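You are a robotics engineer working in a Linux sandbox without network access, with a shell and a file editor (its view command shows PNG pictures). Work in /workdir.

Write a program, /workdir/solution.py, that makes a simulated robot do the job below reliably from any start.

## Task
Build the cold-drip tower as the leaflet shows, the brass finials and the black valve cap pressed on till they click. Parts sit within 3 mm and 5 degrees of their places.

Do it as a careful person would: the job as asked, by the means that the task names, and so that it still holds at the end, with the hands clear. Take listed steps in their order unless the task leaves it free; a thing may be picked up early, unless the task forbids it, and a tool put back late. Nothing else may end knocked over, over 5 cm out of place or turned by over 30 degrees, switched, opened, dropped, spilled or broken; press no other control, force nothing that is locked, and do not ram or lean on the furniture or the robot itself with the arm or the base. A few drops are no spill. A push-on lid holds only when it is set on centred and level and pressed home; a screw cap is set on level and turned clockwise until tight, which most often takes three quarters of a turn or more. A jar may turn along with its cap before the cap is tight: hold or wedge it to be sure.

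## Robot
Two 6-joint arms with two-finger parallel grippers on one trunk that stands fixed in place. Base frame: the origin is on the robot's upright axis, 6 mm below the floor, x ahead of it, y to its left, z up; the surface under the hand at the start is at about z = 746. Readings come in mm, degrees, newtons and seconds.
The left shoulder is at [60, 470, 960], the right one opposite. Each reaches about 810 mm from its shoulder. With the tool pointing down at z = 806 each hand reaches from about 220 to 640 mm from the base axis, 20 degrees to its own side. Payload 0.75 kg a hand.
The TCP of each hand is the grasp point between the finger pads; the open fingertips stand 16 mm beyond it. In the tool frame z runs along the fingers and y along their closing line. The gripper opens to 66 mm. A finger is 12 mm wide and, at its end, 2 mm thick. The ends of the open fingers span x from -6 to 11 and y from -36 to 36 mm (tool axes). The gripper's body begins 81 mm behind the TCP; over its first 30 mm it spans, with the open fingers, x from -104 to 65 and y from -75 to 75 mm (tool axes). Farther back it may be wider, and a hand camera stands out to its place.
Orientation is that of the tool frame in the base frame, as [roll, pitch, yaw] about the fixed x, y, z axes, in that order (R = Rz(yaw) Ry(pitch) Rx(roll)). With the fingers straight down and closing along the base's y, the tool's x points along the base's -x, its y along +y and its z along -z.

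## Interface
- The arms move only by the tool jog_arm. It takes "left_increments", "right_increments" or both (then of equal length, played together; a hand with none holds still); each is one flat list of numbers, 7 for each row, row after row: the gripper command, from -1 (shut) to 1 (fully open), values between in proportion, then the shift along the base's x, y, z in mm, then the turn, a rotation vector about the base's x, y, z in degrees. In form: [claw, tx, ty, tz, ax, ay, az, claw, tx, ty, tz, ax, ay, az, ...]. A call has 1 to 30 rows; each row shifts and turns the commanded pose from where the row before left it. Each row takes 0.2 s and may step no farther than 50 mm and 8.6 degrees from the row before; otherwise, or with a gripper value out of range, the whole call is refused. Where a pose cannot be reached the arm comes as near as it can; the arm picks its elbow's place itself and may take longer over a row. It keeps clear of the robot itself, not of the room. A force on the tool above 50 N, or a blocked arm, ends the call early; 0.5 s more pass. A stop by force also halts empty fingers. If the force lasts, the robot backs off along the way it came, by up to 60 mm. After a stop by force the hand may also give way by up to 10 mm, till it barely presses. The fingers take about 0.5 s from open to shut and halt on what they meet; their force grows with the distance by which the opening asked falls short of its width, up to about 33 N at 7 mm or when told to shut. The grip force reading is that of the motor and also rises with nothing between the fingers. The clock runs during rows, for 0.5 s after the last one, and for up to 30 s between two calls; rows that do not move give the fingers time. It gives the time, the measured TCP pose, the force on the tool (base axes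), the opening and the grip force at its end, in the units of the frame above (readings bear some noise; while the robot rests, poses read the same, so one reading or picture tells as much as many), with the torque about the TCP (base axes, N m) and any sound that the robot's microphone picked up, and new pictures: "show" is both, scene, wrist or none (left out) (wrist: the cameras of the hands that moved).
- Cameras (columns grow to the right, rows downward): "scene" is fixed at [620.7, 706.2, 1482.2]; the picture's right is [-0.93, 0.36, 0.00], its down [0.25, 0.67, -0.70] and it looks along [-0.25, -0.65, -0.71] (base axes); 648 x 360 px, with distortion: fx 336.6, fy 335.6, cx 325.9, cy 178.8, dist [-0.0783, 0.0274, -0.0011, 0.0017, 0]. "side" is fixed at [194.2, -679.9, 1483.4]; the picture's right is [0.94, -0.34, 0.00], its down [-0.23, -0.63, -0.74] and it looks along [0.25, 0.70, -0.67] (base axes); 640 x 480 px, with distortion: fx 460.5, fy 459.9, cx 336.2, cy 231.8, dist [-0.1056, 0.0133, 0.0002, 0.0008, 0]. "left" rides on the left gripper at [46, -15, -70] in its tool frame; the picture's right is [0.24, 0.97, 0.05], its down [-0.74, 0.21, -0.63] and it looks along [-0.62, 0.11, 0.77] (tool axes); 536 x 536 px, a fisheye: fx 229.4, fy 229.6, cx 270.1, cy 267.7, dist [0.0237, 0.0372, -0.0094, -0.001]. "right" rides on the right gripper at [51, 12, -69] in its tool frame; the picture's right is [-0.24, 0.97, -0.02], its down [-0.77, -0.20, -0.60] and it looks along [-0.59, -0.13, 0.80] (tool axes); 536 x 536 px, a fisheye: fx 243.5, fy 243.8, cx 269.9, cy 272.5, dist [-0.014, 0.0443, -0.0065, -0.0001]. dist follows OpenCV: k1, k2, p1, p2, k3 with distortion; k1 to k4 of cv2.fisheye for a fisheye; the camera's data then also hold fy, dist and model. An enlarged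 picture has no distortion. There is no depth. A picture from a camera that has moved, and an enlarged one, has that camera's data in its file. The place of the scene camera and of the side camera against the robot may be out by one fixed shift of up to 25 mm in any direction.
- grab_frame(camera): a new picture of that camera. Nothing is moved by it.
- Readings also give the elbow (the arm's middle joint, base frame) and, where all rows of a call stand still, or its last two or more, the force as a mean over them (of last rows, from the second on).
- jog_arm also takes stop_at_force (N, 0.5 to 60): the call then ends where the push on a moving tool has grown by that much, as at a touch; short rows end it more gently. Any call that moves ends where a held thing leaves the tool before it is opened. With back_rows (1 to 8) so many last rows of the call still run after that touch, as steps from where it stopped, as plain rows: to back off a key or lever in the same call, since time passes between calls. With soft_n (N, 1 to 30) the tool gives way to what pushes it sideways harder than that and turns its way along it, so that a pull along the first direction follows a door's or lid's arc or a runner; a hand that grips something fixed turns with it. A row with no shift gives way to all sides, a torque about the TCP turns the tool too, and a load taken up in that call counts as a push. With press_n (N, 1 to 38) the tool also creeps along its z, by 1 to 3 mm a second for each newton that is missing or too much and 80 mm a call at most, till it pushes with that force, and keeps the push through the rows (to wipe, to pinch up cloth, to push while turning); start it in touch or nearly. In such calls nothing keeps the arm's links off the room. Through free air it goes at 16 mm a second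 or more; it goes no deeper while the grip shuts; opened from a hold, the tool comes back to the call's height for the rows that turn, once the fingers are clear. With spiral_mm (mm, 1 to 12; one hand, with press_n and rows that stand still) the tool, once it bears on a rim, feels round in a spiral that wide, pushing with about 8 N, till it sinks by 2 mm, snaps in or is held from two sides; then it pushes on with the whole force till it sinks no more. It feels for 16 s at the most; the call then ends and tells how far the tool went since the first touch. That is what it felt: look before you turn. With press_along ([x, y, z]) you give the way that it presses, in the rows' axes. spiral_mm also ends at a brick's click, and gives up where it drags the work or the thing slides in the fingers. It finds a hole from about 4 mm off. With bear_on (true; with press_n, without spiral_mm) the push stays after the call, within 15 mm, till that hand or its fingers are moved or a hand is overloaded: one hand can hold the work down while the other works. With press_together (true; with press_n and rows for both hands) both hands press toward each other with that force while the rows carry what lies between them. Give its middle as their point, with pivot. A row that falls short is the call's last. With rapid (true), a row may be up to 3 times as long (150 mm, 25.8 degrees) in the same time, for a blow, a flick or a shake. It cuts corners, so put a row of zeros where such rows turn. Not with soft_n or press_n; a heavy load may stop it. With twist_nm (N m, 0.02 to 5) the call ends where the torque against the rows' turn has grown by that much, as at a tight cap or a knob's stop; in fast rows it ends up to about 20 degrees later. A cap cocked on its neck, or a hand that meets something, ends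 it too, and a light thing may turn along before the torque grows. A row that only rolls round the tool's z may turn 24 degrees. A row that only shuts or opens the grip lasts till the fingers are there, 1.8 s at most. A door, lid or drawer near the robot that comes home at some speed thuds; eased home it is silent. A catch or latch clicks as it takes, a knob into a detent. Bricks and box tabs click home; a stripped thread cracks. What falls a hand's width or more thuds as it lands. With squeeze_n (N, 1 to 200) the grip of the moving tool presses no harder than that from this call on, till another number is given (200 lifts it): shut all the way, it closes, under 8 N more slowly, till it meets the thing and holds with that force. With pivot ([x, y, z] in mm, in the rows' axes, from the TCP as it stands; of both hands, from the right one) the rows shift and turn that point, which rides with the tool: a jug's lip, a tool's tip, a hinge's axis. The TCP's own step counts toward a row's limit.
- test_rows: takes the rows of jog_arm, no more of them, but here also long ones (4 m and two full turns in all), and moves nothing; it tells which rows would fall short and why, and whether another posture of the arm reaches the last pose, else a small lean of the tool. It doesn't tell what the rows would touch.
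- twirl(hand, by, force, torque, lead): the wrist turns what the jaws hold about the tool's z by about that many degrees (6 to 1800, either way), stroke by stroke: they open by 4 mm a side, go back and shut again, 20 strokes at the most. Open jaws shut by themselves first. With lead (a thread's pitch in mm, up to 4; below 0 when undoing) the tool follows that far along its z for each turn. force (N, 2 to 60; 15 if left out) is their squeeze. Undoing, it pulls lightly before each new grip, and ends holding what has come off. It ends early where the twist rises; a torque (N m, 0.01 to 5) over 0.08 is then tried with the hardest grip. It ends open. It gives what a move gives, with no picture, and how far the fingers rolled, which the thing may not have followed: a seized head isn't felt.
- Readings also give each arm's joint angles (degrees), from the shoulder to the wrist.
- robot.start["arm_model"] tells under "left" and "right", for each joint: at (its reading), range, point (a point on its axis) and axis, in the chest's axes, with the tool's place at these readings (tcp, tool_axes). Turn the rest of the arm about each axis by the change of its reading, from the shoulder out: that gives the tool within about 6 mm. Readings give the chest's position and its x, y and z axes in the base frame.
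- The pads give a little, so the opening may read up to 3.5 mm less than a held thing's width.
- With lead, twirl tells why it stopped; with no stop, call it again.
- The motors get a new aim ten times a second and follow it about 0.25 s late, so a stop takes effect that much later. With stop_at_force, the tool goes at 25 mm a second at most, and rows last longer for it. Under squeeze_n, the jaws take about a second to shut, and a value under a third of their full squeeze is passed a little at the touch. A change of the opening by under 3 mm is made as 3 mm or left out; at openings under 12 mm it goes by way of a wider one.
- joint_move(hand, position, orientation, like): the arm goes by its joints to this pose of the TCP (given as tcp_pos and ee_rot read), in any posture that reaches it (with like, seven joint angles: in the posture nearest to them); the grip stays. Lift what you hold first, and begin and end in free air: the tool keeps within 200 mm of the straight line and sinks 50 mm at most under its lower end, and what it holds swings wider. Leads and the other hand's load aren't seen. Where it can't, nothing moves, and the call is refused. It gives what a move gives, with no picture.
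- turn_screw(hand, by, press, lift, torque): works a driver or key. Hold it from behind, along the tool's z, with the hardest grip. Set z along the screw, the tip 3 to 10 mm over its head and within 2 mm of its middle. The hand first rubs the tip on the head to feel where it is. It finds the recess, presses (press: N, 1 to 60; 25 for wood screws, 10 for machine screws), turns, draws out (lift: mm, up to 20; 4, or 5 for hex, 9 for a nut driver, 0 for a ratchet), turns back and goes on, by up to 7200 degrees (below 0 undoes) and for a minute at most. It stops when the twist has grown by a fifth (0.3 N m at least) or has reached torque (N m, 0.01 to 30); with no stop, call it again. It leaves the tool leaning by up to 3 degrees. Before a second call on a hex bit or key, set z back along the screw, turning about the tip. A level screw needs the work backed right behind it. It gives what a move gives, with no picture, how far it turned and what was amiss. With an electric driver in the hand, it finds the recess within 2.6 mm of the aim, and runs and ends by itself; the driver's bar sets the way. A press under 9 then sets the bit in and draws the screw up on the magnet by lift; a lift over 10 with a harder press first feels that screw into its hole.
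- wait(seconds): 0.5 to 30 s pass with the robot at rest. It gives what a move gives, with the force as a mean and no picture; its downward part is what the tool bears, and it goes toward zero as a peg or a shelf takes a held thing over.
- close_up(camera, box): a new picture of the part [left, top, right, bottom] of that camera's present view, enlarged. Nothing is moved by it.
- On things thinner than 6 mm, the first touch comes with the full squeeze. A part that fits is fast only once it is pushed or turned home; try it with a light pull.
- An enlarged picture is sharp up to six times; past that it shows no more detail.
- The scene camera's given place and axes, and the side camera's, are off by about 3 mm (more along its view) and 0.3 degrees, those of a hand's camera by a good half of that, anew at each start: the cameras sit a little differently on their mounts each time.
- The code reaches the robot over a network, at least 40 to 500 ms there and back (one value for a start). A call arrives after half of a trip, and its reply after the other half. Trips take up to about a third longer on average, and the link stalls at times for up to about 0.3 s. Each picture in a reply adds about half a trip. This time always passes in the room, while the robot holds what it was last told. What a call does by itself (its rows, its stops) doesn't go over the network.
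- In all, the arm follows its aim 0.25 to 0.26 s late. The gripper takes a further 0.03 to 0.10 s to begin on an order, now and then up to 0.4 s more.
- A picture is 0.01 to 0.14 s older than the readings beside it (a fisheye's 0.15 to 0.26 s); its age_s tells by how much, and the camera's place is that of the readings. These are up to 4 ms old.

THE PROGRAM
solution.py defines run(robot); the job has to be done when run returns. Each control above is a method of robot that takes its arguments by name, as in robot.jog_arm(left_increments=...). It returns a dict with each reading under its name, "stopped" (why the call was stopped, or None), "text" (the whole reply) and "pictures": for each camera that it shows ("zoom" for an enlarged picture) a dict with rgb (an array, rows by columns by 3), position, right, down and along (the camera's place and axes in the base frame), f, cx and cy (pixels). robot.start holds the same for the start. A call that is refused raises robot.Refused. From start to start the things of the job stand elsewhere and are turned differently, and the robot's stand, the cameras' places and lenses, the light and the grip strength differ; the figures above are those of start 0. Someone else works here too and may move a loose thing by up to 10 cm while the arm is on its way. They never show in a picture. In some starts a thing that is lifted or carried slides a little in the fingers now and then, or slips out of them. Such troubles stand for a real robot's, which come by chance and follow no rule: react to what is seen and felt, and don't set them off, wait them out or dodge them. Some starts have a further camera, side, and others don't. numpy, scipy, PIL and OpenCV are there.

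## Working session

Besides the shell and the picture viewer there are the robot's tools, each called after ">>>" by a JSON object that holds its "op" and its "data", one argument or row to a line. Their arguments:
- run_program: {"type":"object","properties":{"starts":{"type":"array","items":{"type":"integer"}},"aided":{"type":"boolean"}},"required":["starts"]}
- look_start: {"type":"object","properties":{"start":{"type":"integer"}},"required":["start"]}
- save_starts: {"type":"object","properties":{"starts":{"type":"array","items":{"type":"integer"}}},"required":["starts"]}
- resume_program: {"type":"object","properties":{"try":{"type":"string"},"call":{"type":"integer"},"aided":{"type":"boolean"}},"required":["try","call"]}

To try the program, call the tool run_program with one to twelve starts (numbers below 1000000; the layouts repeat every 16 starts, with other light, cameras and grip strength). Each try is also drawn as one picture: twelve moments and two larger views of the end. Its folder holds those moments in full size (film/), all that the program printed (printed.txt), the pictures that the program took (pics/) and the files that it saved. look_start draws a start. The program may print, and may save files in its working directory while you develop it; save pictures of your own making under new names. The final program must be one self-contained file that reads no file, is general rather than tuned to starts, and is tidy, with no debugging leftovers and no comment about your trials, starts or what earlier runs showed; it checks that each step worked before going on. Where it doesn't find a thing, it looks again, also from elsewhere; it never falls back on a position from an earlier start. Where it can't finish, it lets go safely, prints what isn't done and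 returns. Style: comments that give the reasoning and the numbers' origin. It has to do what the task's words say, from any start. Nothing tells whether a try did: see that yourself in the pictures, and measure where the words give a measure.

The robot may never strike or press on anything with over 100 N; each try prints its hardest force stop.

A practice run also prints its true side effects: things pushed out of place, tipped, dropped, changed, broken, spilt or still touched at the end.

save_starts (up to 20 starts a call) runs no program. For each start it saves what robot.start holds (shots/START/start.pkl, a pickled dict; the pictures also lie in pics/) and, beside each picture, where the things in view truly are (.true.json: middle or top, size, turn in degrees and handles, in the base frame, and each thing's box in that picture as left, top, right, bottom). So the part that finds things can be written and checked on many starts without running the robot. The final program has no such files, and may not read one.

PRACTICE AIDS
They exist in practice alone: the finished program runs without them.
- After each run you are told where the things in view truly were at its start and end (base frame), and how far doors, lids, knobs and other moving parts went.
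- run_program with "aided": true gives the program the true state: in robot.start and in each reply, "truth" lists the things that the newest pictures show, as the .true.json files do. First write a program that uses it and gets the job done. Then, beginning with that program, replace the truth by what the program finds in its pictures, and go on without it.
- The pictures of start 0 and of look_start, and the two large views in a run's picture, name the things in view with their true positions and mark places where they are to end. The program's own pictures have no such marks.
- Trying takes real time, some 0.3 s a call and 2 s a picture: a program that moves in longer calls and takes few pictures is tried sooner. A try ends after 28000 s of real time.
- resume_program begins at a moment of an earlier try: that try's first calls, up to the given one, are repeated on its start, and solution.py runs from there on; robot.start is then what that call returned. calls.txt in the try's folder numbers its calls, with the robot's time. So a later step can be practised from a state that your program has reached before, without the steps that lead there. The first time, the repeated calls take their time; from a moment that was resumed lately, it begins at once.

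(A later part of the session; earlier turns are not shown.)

```bash
cd /workdir && cat src/e_kit.py dev/rec.py dev/build.py
```

```text
# ---------------------------------------------------------------- the kit on the table

class Part:
    """One part. Its link is its pose on its holder: the table (None), a hand, or the base."""

    def __init__(self, belief, kind, place=None, guides=(), entry=0):
        self.belief, self.kind, self.shape = belief, kind, SHAPES[kind]
        self.place, self.guides, self.entry = place, guides, entry
        self.link = Link(belief, pose(), spread(0, 0))
        self.holder, self.found = None, False

    def frame(self):
        if self.holder is None:
            return self.link.frame()
        if isinstance(self.holder, Part):
            return self.holder.frame() @ self.belief.scaled(self.link.frame(), 1)
        return self.holder.frame() @ self.link.frame()

    def inward(self):
        """From the robot's axes and millimetres to the part's own axes and units."""
        return np.diag([1 / self.belief.scale] * 3 + [1]) @ inv(self.frame().T)

    def middle(self):
        return apply(self.frame().T, UP * self.shape.height * self.belief.scale / 2)

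    def doubt(self, mm, degrees):
        """A spread for this part; the turn of a round one about its own axis is of no concern."""
        return spread(mm, degrees) * [1, 1, 1, 1, 1, isinstance(self.shape, Plate)]

    def pass_to(self, holder, sigmas):
        frame = self.frame() if holder is None else holder.frame().inverse() @ self.frame()
        self.link.become(self.belief.scaled(frame, -1) if isinstance(holder, Part) else frame, sigmas)
        self.holder = holder


class Kit:
    def __init__(self, belief, arms):
        self.belief, self.arms = belief, arms
        self.parts = [Part(belief, *step) for step in STEPS]
        self.trays = [Part(belief, "tray") for _ in range(2)]
        self.base = self.parts[0]

    def of(self, kind):
        return [part for part in self.parts if part.kind == kind]

    def guides(self, part):
        return [self.parts[index] for index in part.guides]

    def target(self, part):
        """The part's pose in the tower, shifted as far as its guides stand off where it meets them."""
        mouth = part.place + UP * part.entry
        shifts = [apply(guide.link.T, mouth - guide.place) - mouth for guide in self.guides(part) if guide.holder]
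        shift = np.mean(shifts, 0) * [1, 1, 0] if shifts else 0
        return self.base.frame().T @ pose((part.place + shift) * self.belief.scale)

    def headroom(self, part):
        """How far (mm) above its place the part is over everything that surrounds that place."""
        tops = [other.place[2] + other.shape.height for other in self.parts if other.holder is self.base
                and np.hypot(*(other.place - part.place)[:2]) < other.shape.radius + part.shape.radius]
        return max([top - part.place[2] for top in tops] + [part.entry]) * self.belief.scale

    def seen_from(self, view, part):
        return self.belief.scaled(view.camera().inverse() @ part.frame(), -1)

    def match(self, view, part):
        """Looks for the part where it may be, leaving out what other parts and the other hand hide."""
        camera, scale = view.camera().T, self.belief.scale
        others = [(other.shape, other.inward() @ camera) for other in self.parts + self.trays
                  if other.found and other is not part]
        hands = [(hand_solids(arm.opening), inv(arm.frame().T) @ camera) for arm in self.arms if arm is not view.arm]

        def visible(points):
            shown = view.shows(points * scale)
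            points = points * scale - 1.5 * unit(points)
            for shape, X in others:
                shown &= ~shape.hides(apply(X, points), X[:3, 3], 0)
            for solids, X in hands:
                shown &= ~blocked(solids, apply(X, points), X[:3, 3], 1.5)
            return shown

        frame = self.seen_from(view, part)
        return Match(view, part.shape, frame.T, self.belief.covariance(frame), visible).search()

    def accept(self, part, match):
        frame = self.seen_from(match.view, part)
        self.belief.learn(frame.J, match.information, match.information @ between(frame.T, match.T) + match.pull)

    def spot(self, view, part):
        """Learns the part's pose from a picture, allowing that it was nudged; tells whether it shows."""
        least = FAINT.get(part.kind, 0.35)
        match, kept = self.match(view, part), self.belief.P.copy()
        if match.share > 0.12 and match.quality < 1.4 * least:
            if part.holder in self.arms:
                part.link.loosen(part.doubt(4, 4))
            else:
                loose = part.holder or part
                loose.link.loosen(loose.doubt((5, 5, 0), (0, 0, 4)))
            wider = self.match(view, part)
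            if wider.quality > 1.2 * max(match.quality, least):
                match = wider
                match.wide = True #DEV
            else:
                self.belief.P = kept
        seen = match.share > 0.12 and match.quality > least
        view.shown = getattr(view, "shown", []) + [(part, match, part.frame().T)] #DEV
        if seen:
            self.accept(part, match)
        return seen

    def seat_camera(self, view):
        """The open fingers in the picture tell how the camera sits on the hand."""
        frame = view.arm.calibration.mount.frame().inverse()
        doubt = self.belief.covariance(frame) + np.diag(spread(0.7, 0) ** 2)
        match = Match(view, Fingers(), frame.T, doubt, lambda points: True).search()
        if match.quality > 0.7:
            information = match.information / 30        # every picture shows the same outline, so each adds little
            self.belief.learn(frame.J, information, information @ between(frame.T, match.T))

    def calibrate(self, views):
        """Learns the arms' errors from all sightings of the base and the shelves; tells if that worked."""
        belief = self.belief
        for view in views:
            self.seat_camera(view)
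        blank = belief.x.copy(), belief.P.copy()
        plates, sightings = [self.base] + self.of("shelf"), {}
        for view in views:
            for kind, match in find_plates(view, belief):
                T = view.camera().T @ match.T
                sightings[view, plates[0 if kind == "base" else 1 if T[1, 3] > 0 else 2]] = match
        for part in plates:
            places = {key: key[0].camera().T @ match.T for key, match in sightings.items() if key[1] is part}
            if not places:
                return False
            typical = min(places.values(), key=lambda T: sum(np.linalg.norm((T - U)[:3, 3]) for U in places.values()))
            part.link.anchor, part.found = typical, True
            for key, T in places.items():
                match = sightings.pop(key)
                turn = between(T, typical)[5]           # a plate looks the same every 120 degrees
                if np.linalg.norm((T - typical)[:3, 3]) < 130:
                    T = nudge(match.T, np.r_[np.zeros(5), turn - wrap(turn, 120 * DEG)])
                    sightings[key] = Match(key[0], part.shape, T, np.diag(spread(2, 2) ** 2)).search()
        for _ in range(2):
            self.settle(views, plates, sightings, blank)
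            for view in views:
                view.arm.calibration.moved_to(view.q)
                for part in plates:
                    kept = belief.P.copy()
                    part.link.loosen(spread(2, 1))
                    match = self.match(view, part)
                    belief.P = kept
                    sightings.pop((view, part), None)
                    if match.quality > 0.42 and match.share > 0.5:
                        sightings[view, part] = match
        self.settle(views, plates, sightings, blank)
        return all(sum(view.arm is arm and part is self.base for view, part in sightings) > 1 for arm in self.arms)

    def settle(self, views, plates, sightings, blank):
        """The first errors are too large for one linear step, so the sightings are taken in repeatedly."""
        belief = self.belief
        for _ in range(4):
            belief.P = blank[1].copy()
            for part in plates:
                part.link.become(Frame(part.link.T), spread(100, 30))
            fixed = slice(0, self.base.link.slot.start)
            belief.P[fixed, fixed] *= 100
            belief.rests(self.base.frame(), 0, 0.2, 0.05)
            for shelf in plates[1:]:
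                belief.rests(shelf.frame(), TRAY + 12, 1.5, 5)      # on its two rests, or tipped over one
            for view in views:
                view.arm.calibration.moved_to(view.q)
                for part in plates:
                    if (view, part) in sightings:
                        self.accept(part, sightings[view, part])
            information = np.linalg.inv(blank[1][fixed, fixed])
            belief.learn(np.eye(belief.SIZE)[fixed], information, information @ (blank[0] - belief.x)[fixed])

    def scan(self, views, shape, T, step, count=12):
        """How well all the pictures together show the shape at each place of a square grid around T."""
        scale = self.belief.scale
        offsets = (np.indices((count, count, 1)).reshape(3, -1).T - [(count - 1) / 2, (count - 1) / 2, 0]) * step
        total, weight = np.zeros(len(offsets)), np.full(len(offsets), 0.3)
        for view, camera in views:
            X = inv(camera) @ T
            X[:3, 3] /= scale
            distance = np.linalg.norm(X[:3, 3])
            if X[2, 3] < 0.4 * distance or distance > 700:
                continue
            eye = inv(X)[:3, 3]
            points, tangents = shape.edges(eye, (shape.radius + shape.height / 3) / 5)
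            own = ~shape.hides(points, eye, -0.4)
            pixels, normals, J = view.trace(X, points[own], tangents[own])
            pixels = pixels + (offsets @ T[:3, :3] / scale @ J[:, :, :3].reshape(-1, 3).T).reshape(len(offsets), -1, 2)
            free = sample(view.free, pixels, cv2.INTER_NEAREST) * min(1, (400 / distance) ** 2)
            total += (view.support(pixels, normals, 1) * free).mean(1)
            weight += free.mean(1)
        return T[:3, 3] + offsets, total / weight

    def find_trays(self, views):
        """Each tray carries a shelf in its near, outer quarter."""
        for tray, shelf, side in zip(self.trays, self.of("shelf"), (1, -1)):
            best = -1
            for yaw in np.arange(-40, 41, 2.5) * DEG:
                middle = shelf.frame().T[:3, 3] + rot(UP * yaw) @ [78, -side * 48, 0]
                turn = rot(UP * yaw)
                places, scores = self.scan(views, tray.shape, pose([*middle[:2], self.belief.table], turn), 4, 26)
                if scores.max() > best:
                    best, T = scores.max(), pose(places[scores.argmax()], turn)
            self.put(tray, T, spread((3, 3, 0.5), (0.1, 0.1, 1.5)))

    def put(self, part, T, sigmas):
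        """Enters a part's pose, tied to the base so that later corrections carry it along."""
        base = self.base.frame()
        part.link.become(base @ Frame(inv(base.T) @ T), sigmas)
        part.holder, part.found = None, True

    def level_at(self, points):
        """How far (mm) the points lie outside the nearest tray, in plan."""
        return np.min([tray.shape.beyond_outline(apply(tray.inward(), points)) for tray in self.trays], 0)

    def candidates(self, views, kind, near=None, fallen=False):
        """Poses in which a part of this kind seems to rest, as (merit, pose); a merit of 1 is typical."""
        belief, shape = self.belief, SHAPES[kind]
        radius, heights, colour, typical = LOOKS[kind]
        attitudes = [pose(T[:3, 3] * belief.scale, T[:3, :3]) for T in shape.attitudes()[:None if fallen else 1]]
        tiles = np.array([(x, y, 0) for x in range(200, 850, 60) for y in range(-750, 751, 60)])
        tiles = tiles[self.level_at(tiles) < 130 if near is None else np.hypot(*(tiles - near).T[:2]) < 190]
        spots = []
        for level in {0, RACKED.get(kind, TRAY), TRAY * fallen}:
            side = 1 if level else -1
            for tile, (index, T) in product(tiles[side * self.level_at(tiles) < 45], enumerate(attitudes)):
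                p, s = self.scan(views, shape, pose(tile + UP * (belief.table + level * belief.scale)) @ T, 3, 20)
                keep = np.argsort(s)[-25:]
                spots.append(np.c_[p[keep] - T[:3, 3], s[keep], np.full((25, 2), (index, side))])
        spots = np.vstack(spots)
        spots = spots[np.argsort(spots[:, 3])[-20000:]]
        places, poses = spots[:, :3], np.array(attitudes)[spots[:, 4].astype(int)]
        poses[:, :3, 3] += places
        scores = spots[:, 3] * (spots[:, 5] * self.level_at(places) < 3) * self.vacant(shape, poses)
        skin = np.vstack([ring_points(radius, z, 100)[0] for z in heights]) * belief.scale
        wood = np.array([(x, y, TRAY) for x in range(-130, 131, 26) for y in range(-130, 131, 26)]) * belief.scale
        wood = np.vstack([apply(tray.frame().T, wood) for tray in self.trays])
        woods = [view.tint(apply(inv(camera), wood)) for view, camera in views]
        found = []
        for _ in range(40 if fallen else 20):
            if scores.max() < 0.4 * typical:
                break
            T, place = poses[scores.argmax()], places[scores.argmax()]
            scores[(np.linalg.norm(places - place, axis=1) < 20) & (poses[:, :3, 2] @ T[:3, 2] > 0.7)] = 0
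            p, s = self.scan(views, shape, T, 1, 7)
            T = pose(p[s.argmax()], T[:3, :3])
            tints = [view.tint(apply(inv(camera) @ T, skin)) - wood for (view, camera), wood in zip(views, woods)]
            tints = [tint for tint in tints if np.isfinite(tint).all()]
            if len(tints) > 1:
                miss = (np.median(tints, 0) - colour) / ([0.12, 0.05, 0.09] + (0.3 if fallen else 0.15) * np.abs(colour))
                self.dbg = getattr(self, "dbg", []) + [(kind, p[s.argmax()], s.max(), np.median(tints, 0))] #DEV
                # A tall thing beside the trays is likelier a glass or a bottle than a part that nobody has moved.
                stray = near is None and shape.height > 25 and place[2] < belief.table + 1
                found.append((min(s.max() / typical, 1.15 + fallen) - 0.02 * miss @ miss - 0.4 * stray, T))
        return sorted(found, key=lambda offer: -offer[0])

    def vacant(self, shape, poses):
        """In which poses the shape would not be inside a part that is already known."""
        axes = poses[:, None, :3, 3] + np.linspace(0, shape.height, 7)[:, None] * poses[:, None, :3, 2]
        return np.min([other.shape.distance(apply(other.inward(), axes)).min(1)
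                       for other in self.parts if other.found], 0) > 0.6 * shape.radius

    def find(self, views, parts):
        """Finds round parts that stand upright; each place goes to the kind that explains it best."""
        for small in (False, True):                     # details of the large parts would pass for small ones
            kinds = sorted({part.kind for part in parts if (part.shape.height + part.shape.radius < 40) == small})
            offers = [(*offer, kind) for kind in kinds for offer in self.candidates(views, kind)]
            for merit, T, kind in sorted(offers, key=lambda offer: -offer[0]):
                wanted = [part for part in parts if part.kind == kind and not part.found]
                if wanted and merit > 0.55 and self.vacant(SHAPES[kind], T[None])[0]:
                    self.put(wanted[0], T, wanted[0].doubt(1.5, 1))

    def plate_candidates(self, views, part):
        """Poses of the plates of the part's kind that the pictures show and that are not known yet."""
        others = [other.frame().T for other in self.of(part.kind) if other.found]
        found = []
        for view, camera in views:
            for kind, match in find_plates(view, self.belief):
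                T = camera @ pose(match.T[:3, 3] * self.belief.scale, match.T[:3, :3])
                turn = between(T, part.frame().T)[5]
                if kind == part.kind and all(np.linalg.norm((T - U)[:3, 3]) > 60 for U in others):
                    found.append((match.quality / 0.6, turned(T, turn - wrap(turn, 120 * DEG))))
        return sorted(found, key=lambda offer: -offer[0])



# ---- dev recorder
import pickle as _pickle, time as _time, traceback as _tb, os as _os
np.set_printoptions(precision=1,suppress=True,linewidth=200)
_ARM=('aim','command','claw','ways','bias','mount')
class _Rec:
    def __init__(s,robot):
        s._r=robot; s.start=robot.start; s.Refused=robot.Refused; s.log=[('start',{},s._strip(robot.start),0)]; s.real=0; s.n=0; s.state=None; s.step=s.ref=0
        if RESUME:
            s.state=_pickle.loads(RESUME); s.now=robot.start; s.start=s.state['start']; s.n=s.state['done']
            for p in s.start['pictures'].values(): p['rgb']=np.zeros((536,536,3),np.uint8)
    def _strip(s,r):
        r=dict(r); r['pictures']={k:{a:(b if a!='rgb' else 0) for a,b in p.items()} for k,p in r.get('pictures',{}).items()}
        return r
    def note(s,tag,data): s.log.append(('note',tag,data,0))
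    def look(s,job,view,shown,seen):
        im=np.clip(view.colour[:,:,::-1],0,255).astype(np.uint8); t=[]
        for part,m,T0 in shown:
            if m.count>=12:
                P,_=m.edges(m.T); s.note('match',(part.kind,m.T,P,m.quality,m.share,part.holder is view.arm))
                for p in view.lens.project(apply(m.T,P)): cv2.circle(im,tuple((p*16).astype(int).tolist()),14,(0,255,0) if part in seen else (0,0,255),-1,cv2.LINE_AA,4)
            t.append('%s q%d s%d u%d d%.1f'%(part.kind[:4],100*m.quality,100*m.share,getattr(m,'surprise',0),np.linalg.norm((m.T-m.expected)[:3,3]))+('' if part in seen else '!')+'W'*hasattr(m,'wide'))
        cv2.imwrite('v%04d.jpg'%s.n,im,[cv2.IMWRITE_JPEG_QUALITY,85]); print('   #%d'%s.n,view.arm.side[0],', '.join(t),file=s.f)
    def mark(s,job,part):
        K=job.kit; ps=K.parts+K.trays; i=K.parts.index(part); print('== step',i,'call',s.n); s.step=i
        _pickle.dump(dict(n=s.n,done=s.n-s.ref,start=s._strip(s.start),x=job.belief.x,P=job.belief.P,parts=[(p.found,p.link.anchor,p.holder is K.base) for p in ps],arms=[{k:getattr(a,k) for k in _ARM} for a in job.arms]),open('state%d.pkl'%i,'wb'))
        if i>=STOP: raise SystemExit
    def resume(s,job):
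        d=s.state
        if d:
            K=job.kit
            for a,v in zip(job.arms,d['arms']):
                a.__dict__.update(v)
                a.note(s._r.wait(seconds=0.5)); s.n+=1
            job.belief.x,job.belief.P=d['x'],d['P']
            for p,(f,a,h) in zip(K.parts+K.trays,d['parts']): p.found,p.link.anchor,p.holder=f,a,K.base if h else None
        return job
    def __getattr__(s,n):
        f=getattr(s._r,n)
        def g(**k):
            s.n+=1; t=0
            try: r=f(**k)
            except s.Refused as e: s.ref+=1; s.log.append((n,k,dict(pictures={},text=str(e)),0)); print('  refused',s.n,str(e)[:80]); raise
            s.log.append((n,k,s._strip(r),t)); return r
        return g
_run=run; _print=print
def print(*a,file=None):
    _print(*a,file=REC.f,flush=True)
def run(robot):
    global REC
    REC=R=_Rec(robot); t=_time.time(); R.f=open('trace.txt','w')
    try: _run(R)
    except SystemExit: pass
    except Exception as e: print(_tb.format_exc()[-600:]); _print(repr(e)[:90])
    finally:
        _pickle.dump(R.log,open('log.pkl','wb')); _print('step',getattr(R,'step',0),'real %.0f'%(_time.time()-t)); R.f.close()
# build.py [stop [run step]]  |  build.py final
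import sys,glob,pickle,base64,zlib
s=''.join(open(f).read() for f in sorted(glob.glob('/workdir/src/*.py'))); a=sys.argv[1:]
if a==['final']: s=''.join(l for l in s.splitlines(True) if not l.rstrip().endswith('#DEV'))
else:
    s+='\nSTOP=%d\nRESUME=None\n'%int(a[0] if a else 99)
    if len(a)>1:
        b=open(f'/workdir/runs/{a[1]}/state{a[2]}.pkl','rb').read(); print('resume at call',pickle.loads(b)['done'])
        s+='import base64,zlib\nRESUME=zlib.decompress(base64.b64decode(%r))\n'%base64.b64encode(zlib.compress(b))
    s+=open('/workdir/dev/rec.py').read()
compile(s,'s','exec'); open('/workdir/solution.py','w').write(s)
```

```bash
cd /workdir && python3 dev/build.py && cat src/b_shapes.py
```

```text
# ---------------------------------------------------------------- the parts' shapes
# All figures are millimetres of a kit of middling size, measured in enlarged pictures. A kit is
# larger or smaller as a whole; that one scale is estimated along with everything else.
# A part's origin is the middle of its underside, z up.

POST_CIRCLE = 66.0      # the three posts stand this far from the tower's axis
TRAY = 16.0             # thickness of the trays that the parts come on
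RACKED = {"dark post": 2.5, "stem": 2.0}        # these come standing in holes of a tray, this far above the table
CORNERS = np.array([heading(k * 120 * DEG) for k in range(3)]) * POST_CIRCLE


def ring_points(radius, z, spacing, centre=(0, 0, 0)):
    count = int(np.clip(2 * np.pi * radius / spacing, 10, 72))
    a = (np.arange(count) + 0.5) * 2 * np.pi / count
    out = np.column_stack([np.cos(a), np.sin(a), 0 * a])
    return centre + out * radius + UP * z, np.cross(UP, out), out


class Turned:
    """A solid of revolution.

    profiles: lines of (radius, z, crisp) with the material on their left; a corner that is not
    crisp shows only where it is the outline. tubes: (inner, outer, bottom, top) of what is opaque.
    hull: (radius, bottom, top) of what a hand can hit, but for a bore that fingers may enter.
    """

    def __init__(self, profiles, tubes, hull=None, glass=(), bore=-np.inf):
        self.profiles = [(np.array(p, float), False) for p in profiles]
        self.profiles += [(np.array(p, float), True) for p in glass]
        self.tubes, self.bore = tubes, bore
        self.hull = hull or [tube[1:] for tube in tubes]
        self.radius = max(h[0] for h in self.hull)
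        self.height = max(h[2] for h in self.hull)

    def attitudes(self):
        """The poses in which it can rest on a level top with its middle over the origin, upright first."""
        outline = np.vstack([profile[:, :2] for profile, _ in self.profiles]) - [0, self.height / 2]
        tilts = np.arange(-1, 182) * DEG
        heights = (np.c_[np.abs(np.sin(tilts)), -np.cos(tilts)] @ outline.T).max(1)
        poses = []
        for k in np.flatnonzero((heights[1:-1] < heights[:-2]) & (heights[1:-1] <= heights[2:])) + 1:
            if k == 1 or heights[k] <= min(heights[max(k - 20, 0):k + 20].min(), 45):
                for yaw in np.arange(0, 2 * np.pi, 10 / (self.height + self.radius)) if 1 < k < 181 else (0,):
                    R = rot(UP * yaw) @ rot([0, tilts[k], 0])
                    poses.append(pose(UP * heights[k], R) @ pose(-UP * self.height / 2))
        return poses

    def edges(self, eye, spacing):
        """Points and tangents of the lines that an eye at this place would see."""
        points, tangents = [], []
        for profile, clear in self.profiles:
            step = np.diff(profile[:, :2], axis=0)
            normals = unit(np.column_stack([step[:, 1], -step[:, 0]]))
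            for (r, z, crisp), before, after in zip(profile[1:-1], normals, normals[1:]):
                p, t, out = ring_points(r, z, spacing)
                sight = np.column_stack([((eye - p) * out).sum(1), eye[2] - p[:, 2]])
                a, b = sight @ before > 0, sight @ after > 0
                keep = (a | b | clear) if crisp else (a != b)
                points.append(p[keep])
                tangents.append(t[keep])
            for (r, z, _), (dr, dz), (nr, nz) in zip(profile, step, normals):
                cosine = (r - nz * (eye[2] - z) / max(nr, 1e-6)) / max(np.hypot(*eye[:2]), 1e-6)
                count = int(np.hypot(dr, dz) / spacing + 0.3)
                if nr < 0.1 or abs(cosine) >= 1 or not count:
                    continue
                for sign in (-1, 1):
                    out = heading(np.arctan2(eye[1], eye[0]) + sign * np.arccos(cosine))
                    along = out * dr + UP * dz
                    points.append(out * r + UP * z + np.outer((np.arange(count) + 0.5) / count, along))
                    tangents.append(np.tile(unit(along), (count, 1)))
        return np.vstack(points), np.vstack(tangents)

    def hides(self, points, eye, margin):
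        """Which points' lines of sight pass through the solid, grown by the margin."""
        hidden = np.zeros(len(points), bool)
        for inner, outer, bottom, top in self.tubes:
            a, b, crosses = slab(points, eye, bottom - margin, top + margin)
            d = b - a
            t = np.clip(-(a * d).sum(1) / np.maximum((d * d).sum(1), 1e-9), 0, 1)
            near = np.linalg.norm(a + d * t[:, None], axis=1)
            far = np.maximum(np.linalg.norm(a, axis=1), np.linalg.norm(b, axis=1))
            hidden |= crosses & (near < outer + margin) & (far > inner - margin)
        return hidden

    def distance(self, points):
        r, z = np.hypot(points[..., 0], points[..., 1]), points[..., 2]
        return np.min([outside(np.maximum(r - radius, self.bore - r), np.maximum(bottom - z, z - top))
                       for radius, bottom, top in self.hull], axis=0)


class Plate:
    """A polygon grown by a rounded border; the tower's plates have a round middle and post holes."""

    def __init__(self, corners, border, height, middle=0.0, through=False):
        self.corners, self.border, self.height = np.array(corners, float), border, height
        self.middle, self.through = middle, through
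        self.radius = np.linalg.norm(corners[0]) + border
        self.web = heading(60 * DEG) * (middle + POST_CIRCLE / 2 + border) / 2      # between the middle and an edge
        self.sides = np.roll(self.corners, -1, 0) - self.corners
        self.normals = np.cross(unit(self.sides), UP)

    def outline(self, spacing):
        points, outs = [], []
        for corner, side, normal in zip(self.corners, self.sides, self.normals):
            count = int(2 * self.border / spacing) + 2
            for a in (np.arange(count) + 0.5) / count * 2 * np.pi / len(self.sides):
                points.append(corner)
                outs.append(rot(-UP * a) @ normal)
            count = int(0.8 * np.linalg.norm(side) / spacing) + 2
            for t in (np.arange(count) + 0.5) / count:
                points.append(corner + side * t)
                outs.append(normal)
        return np.array(points) + np.array(outs) * self.border, np.array(outs)

    def edges(self, eye, spacing):
        p, out = self.outline(spacing)
        rims = [(p, np.cross(UP, out), out)]
        if self.middle:
            for centre, radius, fine in [((0, 0, 0), self.middle, 1)] + [(c, 5.35, 2) for c in CORNERS]:
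                p, t, out = ring_points(radius, 0, spacing / fine, centre)
                rims.append((p, t, -out))
        points, tangents = [], []
        for index, (p, t, out) in enumerate(rims):
            facing = ((eye - p) * out).sum(1) > 0
            top, bottom = facing | (eye[2] > self.height), facing | (eye[2] < 0)
            points.append(p[top] + UP * self.height)
            tangents.append(t[top])
            if self.through and (index < 2 or eye[2] < 0):      # a foot on the table is lost in shadow
                points.append(p[bottom])
                tangents.append(t[bottom])
        return np.vstack(points), np.vstack(tangents)

    def beyond_outline(self, points):
        d = points[..., None, :2] - (self.corners + self.sides / 2)[:, :2]
        across = (d * self.normals[:, :2]).sum(-1)
        along = np.abs((d * unit(self.sides)[:, :2]).sum(-1)) - np.linalg.norm(self.sides, axis=1) / 2
        return np.hypot(across, np.maximum(along, 0)).min(-1) * np.sign(across.max(-1)) - self.border

    def hides(self, points, eye, margin):
        a, b, crosses = slab(points, eye, -margin, self.height + margin)
        p = a[:, None] + (b - a)[:, None] * np.linspace(0, 1, 9)[:, None]
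        solid = self.beyond_outline(p) < margin
        if self.through:
            solid &= np.linalg.norm(p, axis=-1) > self.middle - margin
        return crosses & solid.any(1)

    def distance(self, points):
        flat = self.beyond_outline(points)
        if self.through:
            flat = np.maximum(flat, self.middle - np.hypot(points[..., 0], points[..., 1]))
        return outside(flat, np.maximum(-points[..., 2], points[..., 2] - self.height))


class Fingers:
    """The outline of the open fingers that a hand's own camera sees (tool axes, measured in pictures)."""
    radius = height = 0
    LINES = np.array([[(0, 33, 16), (8, 33, 16)], [(-1, 33.1, 14), (-14.6, 36.7, -25)],
                      [(9.6, 35.3, 14), (15.9, 47.4, -16)]])

    def edges(self, eye, spacing):
        lines = np.vstack([self.LINES, self.LINES * [1, -1, 1]])
        return np.vstack([np.linspace(a, b, 12) for a, b in lines]), np.repeat(unit(lines[:, 1] - lines[:, 0]), 12, 0)

    def hides(self, points, eye, margin):
        return np.zeros(len(points), bool)


def outside(a, b):
    """Signed distance from a corner, given those from its two faces."""
    return np.hypot(np.maximum(a, 0), np.maximum(b, 0)) + np.minimum(np.maximum(a, b), 0)


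def slab(points, eye, bottom, top):
    """Where, in plan, the lines from the points to the eye enter and leave a level layer."""
    d = eye - points
    dz = np.where(np.abs(d[:, 2]) < 1e-6, 1e-6, d[:, 2])
    t = np.sort(np.column_stack([bottom - points[:, 2], top - points[:, 2]]) / dz[:, None], axis=1)
    t = np.clip(t, 0, 1)
    return (points + d * t[:, :1])[:, :2], (points + d * t[:, 1:])[:, :2], t[:, 1] > t[:, 0]


def rod(radius, bottom, top, foot=0.6, head=0.6):
    """The side of a cylinder with both edges broken."""
    return [(radius - foot, bottom, 0), (radius, bottom + foot, 0), (radius, top - head, 0), (radius - head, top, 0)]


def solid(profile):
    return [(0, profile[0][1], 0)] + profile + [(0, profile[-1][1], 0)]


def knob(radius, bottom, top, high, wide):
    return solid(rod(radius, bottom, top)[:2] + [(radius, top - high, 0), (radius - 0.3 * wide, top - 0.3 * high, 0),
                                                 (radius - wide, top, 0)])


def socketed(profile):
    return [(5.35, 9, 0), (5.35, 0, 1)] + profile[1:]


def collar(radius, bottom, top):
    return [(27.5, top, 0), (27.5, bottom, 0), (radius, bottom, 0), (radius, top, 0), (27.5, top, 0), (27.5, bottom, 0)]


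def mouth(radius, top):
    return [(radius, top, 1), (radius - 2.5, top, 1), (radius - 2.5, top - 9, 0)]


SHAPES = {
    "tray": Plate([(138, 133, 0), (-138, 133, 0), (-138, -133, 0), (138, -133, 0)], 12, TRAY),
    "base": Plate(CORNERS, 26, 24, middle=37.25),
    "shelf": Plate(CORNERS, 17, 10, middle=28.35, through=True),
    "dark post": Turned([solid(rod(5, 0, 138, 1.5)[:2] + [(5, 15.5, 0)] + rod(9.5, 15.5, 112.5) + [(5, 112.5, 0)]
                               + rod(5, 0, 138, head=1.5)[2:])], [(0, 9.5, 16, 112), (0, 5, 1.2, 136.8)]),
    "pale post": Turned([socketed(solid(rod(9.5, 0, 96) + [(5, 96, 0)] + rod(5, 0, 118.5, head=1.5)[2:]))],
                        [(0, 9.5, 0.5, 95.5), (0, 5, 90, 117.3)]),
    "stem": Turned([solid(rod(5, 0, 116.5, 3, 1.5))], [(0, 5, 2.6, 115.3)]),
    "finial": Turned([socketed(knob(10.5, 0, 22.2, 3, 3.5))], [(0, 10.5, 0.5, 19.7)], [(10.5, 0, 22.2)]),
    "cap": Turned([socketed(knob(12.1, 0, 18, 4, 4.7))], [(0, 12.1, 0.5, 14.7)], [(12.1, 0, 18)]),
    "sieve": Turned([[(0, 0, 0), (23.5, 0, 0), (23.5, 1.3, 1), (2, 1.3, 0), (2, 41.8, 0)],
                     knob(6.4, 41.8, 56.5, 1.5, 1.5)], [(0, 23.5, 0, 1.3), (0, 2, 0, 43), (0, 6.4, 42.3, 55.5)]),
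    "dish": Turned([[(0, 0, 0), (22.7, 0, 0), (23.9, 1.2, 0), (23.9, 6, 0), (29, 6, 0), (29, 18, 1), (26.9, 18, 1),
                     (26.9, 9, 0)]], [(0, 23.5, 0.5, 7), (0, 29, 6, 8), (26.9, 29, 6, 18)]),
    "lid": Turned([[(0, 0, 0), (22.4, 0, 0), (23.6, 1.2, 0), (23.6, 6, 0), (29, 6, 0), (29, 16.1, 0), (28, 17.1, 0),
                    (5.75, 17.1, 1), (5.75, 0, 0)]], [(5.75, 23.2, 0.5, 8), (5.75, 29, 6, 16.4)]),
    "carafe": Turned([], [], [(36.3, 0, 49), (30, 49, 57), (23.2, 49, 78)],
                     glass=[[(0, 0, 0), (34.8, 0, 0), (36.3, 1.5, 0), (36.3, 43.6, 0), (23.2, 61, 0)] + mouth(23.2, 78)]),
    "cylinder": Turned([collar(32.4, 16, 21)], [(27.5, 32.4, 16, 21)], [(27.5, 0, 70), (32.4, 16, 21)],
                       glass=[[(0, 0, 0), (27.5, 0, 0)] + mouth(27.5, 70)], bore=25),
    "tank": Turned([collar(32.3, 11.3, 15), [(0, 3, 0), (9, 3, 0), (9, 28.7, 1), (5.6, 28.7, 1), (5.6, 20, 0)]],
                   [(27.5, 32.3, 11.3, 15), (5.6, 9, 3, 28.7)], [(27.2, 0, 85), (38, 16, 62), (33, 11, 68)],
                   glass=[[(0, 0, 0), (27.5, 0, 0), (27.5, 11, 0)],
                          [(32, 15, 0), (38, 23, 0), (38, 55.7, 0), (27.2, 68.5, 0)] + mouth(27.2, 85)]),
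}

# How the round parts look from above: where on them (radius, heights) the colour is read; that colour
# against the trays' wood, as logarithms of brightness, redness and yellowness; how strong their edges are.
LOOKS = {
    "dark post": (0, (40, 60, 80, 100), (-0.9, 0.27, 0.26), 0.48),
    "pale post": (0, (25, 45, 65, 85), (0.1, -0.05, 0.0), 0.40),
    "stem": (0, (40, 60, 80, 100), (-0.75, 0.28, 1.2), 0.5),
    "finial": (5, (0, 4), (-0.65, 0.23, 1.0), 0.5),
    "cap": (5, (2, 8), (-0.8, -0.18, -0.36), 0.7),
    "sieve": (15, (2,), (0.3, -0.21, -0.44), 0.42),
    "dish": (15, (10,), (0.47, -0.19, -0.36), 0.57),
    "lid": (18, (17,), (-0.33, 0.1, 0.0), 0.57),
    "carafe": (15, (35,), (0.17, -0.12, -0.22), 0.28),
    "cylinder": (12, (45,), (0.0, -0.11, -0.2), 0.44),
    "tank": (18, (50,), (0.12, -0.11, -0.18), 0.32),
}

# Glass has faint edges: a match of this quality will do for it.
FAINT = {"carafe": 0.22, "cylinder": 0.3, "tank": 0.28}

# The leaflet's steps: the part, the place of its origin on the base, the earlier steps whose parts
# guide it there, and how far above its place it meets them.
STEPS = ([("base", UP * 0, [], 0), ("carafe", UP * 20.5, [0], 3.5)]
         + [("dark post", c + UP * 6.6, [0], 17) for c in CORNERS]
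         + [("shelf", UP * 119.3, [2, 3, 4], 25.5), ("cylinder", UP * 113.6, [5], 16), ("sieve", UP * 117.8, [6], 66),
            ("dish", UP * 177.7, [6], 6)]
         + [("pale post", c + UP * 129, [2 + k], 15.5) for k, c in enumerate(CORNERS)]
         + [("shelf", UP * 224.7, [9, 10, 11], 22.5)]
         + [("finial", c + UP * 234.7, [9 + k], 12.5) for k, c in enumerate(CORNERS)]
         + [("tank", UP * 223.4, [12], 11.3), ("stem", UP * 225, [16], 27), ("lid", UP * 302.4, [17], 39),
            ("cap", UP * 331, [17], 10)])
```

>>> {"op": "run_program", "data": {
  "starts": [0,2,3,10,13,28],
  "aided": true
}}

```text
start 0: the program ran to its end; ended at 831 s after 475 calls; force stops 0; side effects: none; picture: runs/020_start0/film.png
truly, at the start (base frame, mm): drip tower base middle [481.0, 73.0, 757.0], turned 71.0 degrees; dark post middle [501.0, 466.0, 813.0], turned 48.0 degrees; pale post middle [427.0, 460.0, 815.0], turned 156.0 degrees; dark post middle [507.0, 415.0, 813.0], turned -68.0 degrees; pale post middle [443.0, 390.0, 815.0], turned 86.0 degrees; dark post middle [513.0, 364.0, 813.0], turned 170.0 degrees; pale post middle [435.0, 350.0, 815.0], turned -112.0 degrees; tower shelf middle [336.0, 385.0, 777.0], turned -83.0 degrees; tower shelf middle [478.0, -255.0, 777.0], turned -66.0 degrees; drip carafe middle [556.0, -80.0, 797.0], turned -130.0 degrees; grounds cylinder middle [483.0, -114.0, 793.0], turned -163.0 degrees; drip sieve middle [495.0, 282.0, 787.0], turned -176.0 degrees; shower dish middle [401.0, -145.0, 769.0], turned 62.0 degrees; water tank middle [592.0, -157.0, 800.0], turned 13.0 degrees; valve stem middle [454.0, 315.0, 803.0], turned 12.0 degrees; tank lid middle [500.0, -391.0, 754.0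], turned 46.0 degrees
truly, at the end (base frame, mm): drip tower base middle [384.0, 36.0, 757.0], turned 72.0 degrees; dark post middle [444.0, 72.0, 817.0], turned 1.0 degrees; pale post middle [427.0, 460.0, 815.0], turned 156.0 degrees; dark post middle [341.0, 50.0, 817.0], turned -118.0 degrees; pale post middle [623.0, 33.0, 755.0], turned 140.0 degrees; dark post middle [411.0, -28.0, 817.0], turned -45.0 degrees; pale post middle [435.0, 350.0, 815.0], turned -112.0 degrees; tower shelf middle [401.0, 16.0, 861.0], turned -168.0 degrees; tower shelf middle [478.0, -255.0, 777.0], turned -66.0 degrees; drip carafe middle [398.0, 31.0, 801.0], turned -112.0 degrees; grounds cylinder middle [397.0, 31.0, 883.0], turned -148.0 degrees; drip sieve middle [398.0, 31.0, 881.0], turned 145.0 degrees; shower dish middle [397.0, 31.0, 918.0], turned 64.0 degrees; water tank middle [592.0, -157.0, 800.0], turned 13.0 degrees; valve stem middle [454.0, 315.0, 803.0], turned 12.0 degrees; tank lid middle [500.0, -391.0, 754.0], turned 46.0 degrees
Trouble('gave up')
step 9 real 949

start 2: the program ran to its end; ended at 438 s after 263 calls; force stops 0; side effects: none; picture: runs/020_start2/film.png
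truly, at the start (base frame, mm): drip tower base middle [520.0, 74.0, 748.0], turned -85.0 degrees; dark post middle [597.0, 464.0, 812.0], turned 163.0 degrees; pale post middle [545.0, 451.0, 815.0], turned 127.0 degrees; dark post middle [599.0, 406.0, 812.0], turned -108.0 degrees; pale post middle [535.0, 403.0, 815.0], turned -109.0 degrees; dark post middle [601.0, 347.0, 812.0], turned -23.0 degrees; pale post middle [533.0, 366.0, 815.0], turned -100.0 degrees; tower shelf middle [400.0, 387.0, 770.0], turned -88.0 degrees; tower shelf middle [402.0, -259.0, 770.0], turned -95.0 degrees; drip carafe middle [571.0, -214.0, 794.0], turned 136.0 degrees; grounds cylinder middle [456.0, -82.0, 790.0], turned 98.0 degrees; drip sieve middle [588.0, 260.0, 783.0], turned 18.0 degrees; shower dish middle [610.0, -317.0, 762.0], turned -27.0 degrees; water tank middle [574.0, -104.0, 798.0], turned -66.0 degrees; valve stem middle [528.0, 296.0, 800.0], turned 76.0 degrees; tank lid middle [336.0, -128.0, 761.0], turned -130.0 degrees
truly, at the end (base frame, mm): drip tower base middle [420.0, 65.0, 748.0], turned -83.0 degrees; dark post middle [375.0, -3.0, 817.0], turned 107.0 degrees; pale post middle [545.0, 451.0, 815.0], turned 127.0 degrees; dark post middle [360.0, 119.0, 817.0], turned -152.0 degrees; pale post middle [535.0, 403.0, 815.0], turned -109.0 degrees; dark post middle [473.0, 72.0, 817.0], turned -55.0 degrees; pale post middle [533.0, 366.0, 815.0], turned -100.0 degrees; tower shelf middle [420.0, 65.0, 868.0], turned -83.0 degrees; tower shelf middle [402.0, -259.0, 770.0], turned -95.0 degrees; drip carafe middle [403.0, 62.0, 798.0], turned 166.0 degrees; grounds cylinder middle [456.0, -82.0, 790.0], turned 98.0 degrees; drip sieve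 middle [588.0, 260.0, 783.0], turned 18.0 degrees; shower dish middle [610.0, -317.0, 762.0], turned -27.0 degrees; water tank middle [574.0, -104.0, 798.0], turned -66.0 degrees; valve stem middle [528.0, 296.0, 800.0], turned 76.0 degrees; tank lid middle [336.0, -128.0, 761.0], turned -130.0 degrees
Trouble('it is nowhere to be seen')
step 6 real 527

start 3: the program ran to its end; ended at 1695 s after 948 calls; force stops 0; side effects: none; picture: runs/020_start3/film.png
truly, at the start (base frame, mm): drip tower base middle [365.0, -56.0, 752.0], turned -100.0 degrees; dark post middle [621.0, 298.0, 813.0], turned 172.0 degrees; pale post middle [562.0, 332.0, 816.0], turned -86.0 degrees; dark post middle [608.0, 244.0, 813.0], turned -153.0 degrees; pale post middle [537.0, 279.0, 816.0], turned 42.0 degrees; dark post middle [595.0, 190.0, 813.0], turned 137.0 degrees; pale post middle [526.0, 224.0, 816.0], turned 73.0 degrees; tower shelf middle [439.0, 265.0, 774.0], turned -152.0 degrees; tower shelf middle [253.0, -342.0, 774.0], turned -99.0 degrees; drip carafe middle [423.0, -349.0, 796.0], turned 52.0 degrees; grounds cylinder middle [328.0, -205.0, 792.0], turned 45.0 degrees; drip sieve middle [531.0, 101.0, 785.0], turned 128.0 degrees; shower dish middle [255.0, -203.0, 766.0], turned 176.0 degrees; water tank middle [462.0, -239.0, 799.0], turned 80.0 degrees; valve stem middle [515.0, 163.0, 802.0], turned -41.0 degrees; tank lid middle [437.0, -443.0, 765.0], turned 85.0 degrees
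truly, at the end (base frame, mm): drip tower base middle [356.0, -27.0, 752.0], turned -98.0 degrees; dark post middle [406.0, -34.0, 818.0], turned 133.0 degrees; pale post middle [315.0, 36.0, 930.0], turned -130.0 degrees; dark post middle [298.0, -78.0, 818.0], turned 160.0 degrees; pale post middle [406.0, -34.0, 930.0], turned 9.0 degrees; dark post middle [315.0, 37.0, 818.0], turned 109.0 degrees; pale post middle [298.0, -78.0, 930.0], turned 35.0 degrees; tower shelf middle [330.0, -38.0, 866.0], turned 142.0 degrees; tower shelf middle [356.0, -28.0, 972.0], turned -98.0 degrees; drip carafe middle [340.0, -24.0, 800.0], turned 88.0 degrees; grounds cylinder middle [339.0, -24.0, 890.0], turned 58.0 degrees; drip sieve middle [339.0, -24.0, 887.0], turned 110.0 degrees; shower dish middle [340.0, -24.0, 928.0], turned -178.0 degrees; water tank middle [341.0, -26.0, 1008.0], turned 108.0 degrees; valve stem middle [341.0, -26.0, 1025.0], turned -88.0 degrees; tank lid middle [341.0, -26.0, 1053.0], turned 170.0 degrees
Trouble('it is nowhere to be seen')
step 19 real 2690

start 10: the program ran to its end; ended at 120 s after 66 calls; force stops 0; side effects: none; picture: runs/020_start10/film.png
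truly, at the start (base frame, mm): drip tower base middle [515.0, -5.0, 748.0], turned -77.0 degrees; dark post middle [678.0, 383.0, 812.0], turned -59.0 degrees; pale post middle [603.0, 412.0, 815.0], turned 88.0 degrees; dark post middle [675.0, 324.0, 812.0], turned -14.0 degrees; pale post middle [615.0, 299.0, 815.0], turned 153.0 degrees; dark post middle [672.0, 265.0, 812.0], turned 20.0 degrees; pale post middle [586.0, 255.0, 815.0], turned 112.0 degrees; tower shelf middle [488.0, 327.0, 771.0], turned -49.0 degrees; tower shelf middle [448.0, -348.0, 771.0], turned -82.0 degrees; drip carafe middle [615.0, -293.0, 794.0], turned -108.0 degrees; grounds cylinder middle [489.0, -161.0, 790.0], turned -119.0 degrees; drip sieve middle [666.0, 174.0, 783.0], turned 112.0 degrees; shower dish middle [568.0, -398.0, 762.0], turned 30.0 degrees; water tank middle [597.0, -154.0, 798.0], turned 60.0 degrees; valve stem middle [594.0, 221.0, 801.0], turned -130.0 degrees; tank lid middle [391.0, -175.0, 761.0], turned -171.0 degrees
truly, at the end (base frame, mm): drip tower base middle [516.0, -4.0, 748.0], turned -77.0 degrees; dark post middle [678.0, 383.0, 812.0], turned -59.0 degrees; pale post middle [603.0, 412.0, 815.0], turned 88.0 degrees; dark post middle [675.0, 324.0, 812.0], turned -14.0 degrees; pale post middle [615.0, 299.0, 815.0], turned 153.0 degrees; dark post middle [672.0, 265.0, 812.0], turned 20.0 degrees; pale post middle [586.0, 255.0, 815.0], turned 112.0 degrees; tower shelf middle [488.0, 327.0, 771.0], turned -49.0 degrees; tower shelf middle [448.0, -348.0, 771.0], turned -82.0 degrees; drip carafe middle [615.0, -293.0, 794.0], turned -108.0 degrees; grounds cylinder middle [489.0, -161.0, 790.0], turned -119.0 degrees; drip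 sieve middle [666.0, 174.0, 783.0], turned 112.0 degrees; shower dish middle [568.0, -398.0, 762.0], turned 30.0 degrees; water tank middle [597.0, -154.0, 798.0], turned 60.0 degrees; valve stem middle [594.0, 221.0, 801.0], turned -130.0 degrees; tank lid middle [391.0, -175.0, 761.0], turned -171.0 degrees
Trouble('it is nowhere to be seen')
step 0 real 154

start 13: the program ran to its end; ended at 1781 s after 1032 calls; force stops 0; side effects: none; picture: runs/020_start13/film.png
truly, at the start (base frame, mm): drip tower base middle [433.0, 9.0, 746.0], turned -78.0 degrees; dark post middle [613.0, 381.0, 801.0], turned 11.0 degrees; pale post middle [568.0, 374.0, 804.0], turned 179.0 degrees; dark post middle [608.0, 330.0, 801.0], turned -156.0 degrees; pale post middle [540.0, 350.0, 804.0], turned 172.0 degrees; dark post middle [602.0, 280.0, 801.0], turned 9.0 degrees; pale post middle [548.0, 309.0, 804.0], turned 150.0 degrees; tower shelf middle [457.0, 322.0, 765.0], turned -115.0 degrees; tower shelf middle [272.0, -289.0, 765.0], turned -104.0 degrees; drip carafe middle [424.0, -273.0, 785.0], turned -133.0 degrees; grounds cylinder middle [358.0, -197.0, 782.0], turned 170.0 degrees; drip sieve middle [602.0, 173.0, 776.0], turned -49.0 degrees; shower dish middle [280.0, -149.0, 758.0], turned 18.0 degrees; water tank middle [450.0, -191.0, 789.0], turned -118.0 degrees; valve stem middle [533.0, 245.0, 791.0], turned 132.0 degrees; tank lid middle [377.0, -444.0, 742.0], turned 106.0 degrees
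truly, at the end (base frame, mm): drip tower base middle [400.0, 22.0, 746.0], turned -80.0 degrees; dark post middle [346.0, 66.0, 805.0], turned -33.0 degrees; pale post middle [365.0, -38.0, 908.0], turned 142.0 degrees; dark post middle [365.0, -38.0, 805.0], turned 159.0 degrees; pale post middle [346.0, 66.0, 908.0], turned 131.0 degrees; dark post middle [445.0, 30.0, 805.0], turned -29.0 degrees; pale post middle [446.0, 31.0, 908.0], turned 101.0 degrees; tower shelf middle [381.0, 5.0, 849.0], turned 160.0 degrees; tower shelf middle [381.0, 5.0, 946.0], turned 160.0 degrees; drip carafe middle [385.0, 20.0, 789.0], turned -105.0 degrees; grounds cylinder middle [386.0, 19.0, 872.0], turned -174.0 degrees; drip sieve middle [385.0, 19.0, 869.0], turned -84.0 degrees; shower dish middle [386.0, 19.0, 907.0], turned 18.0 degrees; water tank middle [387.0, 20.0, 979.0], turned -98.0 degrees; valve stem middle [387.0, 20.0, 996.0], turned 93.0 degrees; tank lid middle [388.0, 20.0, 1021.0], turned 159.0 degrees
Trouble('it is nowhere to be seen')
step 19 real 3104

start 28: the program ran to its end; ended at 2179 s after 1087 calls; force stops 0; side effects: none; picture: runs/020_start28/film.png
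truly, at the start (base frame, mm): drip tower base middle [522.0, -82.0, 752.0], turned -8.0 degrees; dark post middle [611.0, 282.0, 812.0], turned 110.0 degrees; pale post middle [566.0, 285.0, 814.0], turned 111.0 degrees; dark post middle [611.0, 227.0, 812.0], turned -89.0 degrees; pale post middle [532.0, 236.0, 814.0], turned 22.0 degrees; dark post middle [611.0, 172.0, 812.0], turned 46.0 degrees; pale post middle [565.0, 152.0, 814.0], turned 84.0 degrees; tower shelf middle [436.0, 234.0, 773.0], turned -88.0 degrees; tower shelf middle [361.0, -442.0, 773.0], turned -132.0 degrees; drip carafe middle [572.0, -270.0, 795.0], turned -107.0 degrees; grounds cylinder middle [440.0, -280.0, 791.0], turned -33.0 degrees; drip sieve middle [595.0, 97.0, 784.0], turned 37.0 degrees; shower dish middle [310.0, -246.0, 765.0], turned -26.0 degrees; water tank middle [532.0, -406.0, 798.0], turned 61.0 degrees; valve stem middle [541.0, 127.0, 801.0], turned -114.0 degrees; tank lid middle [549.0, -487.0, 764.0], turned -165.0 degrees
truly, at the end (base frame, mm): drip tower base middle [415.0, -56.0, 752.0], turned -6.0 degrees; dark post middle [353.0, -99.0, 816.0], turned 67.0 degrees; pale post middle [467.0, -111.0, 927.0], turned 34.0 degrees; dark post middle [467.0, -111.0, 816.0], turned -172.0 degrees; pale post middle [353.0, -99.0, 927.0], turned -17.0 degrees; dark post middle [421.0, -7.0, 816.0], turned 29.0 degrees; pale post middle [421.0, -7.0, 927.0], turned 76.0 degrees; tower shelf middle [427.0, -82.0, 864.0], turned -126.0 degrees; tower shelf middle [427.0, -81.0, 969.0], turned -126.0 degrees; drip carafe middle [413.0, -72.0, 799.0], turned -80.0 degrees; grounds cylinder middle [414.0, -72.0, 888.0], turned -11.0 degrees; drip sieve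 middle [413.0, -72.0, 885.0], turned -32.0 degrees; shower dish middle [414.0, -72.0, 926.0], turned -19.0 degrees; water tank middle [415.0, -72.0, 1004.0], turned 99.0 degrees; valve stem middle [415.0, -72.0, 1022.0], turned -130.0 degrees; tank lid middle [414.0, -72.0, 1049.0], turned -130.0 degrees
Trouble('it is nowhere to be seen')
step 18 real 3481
```

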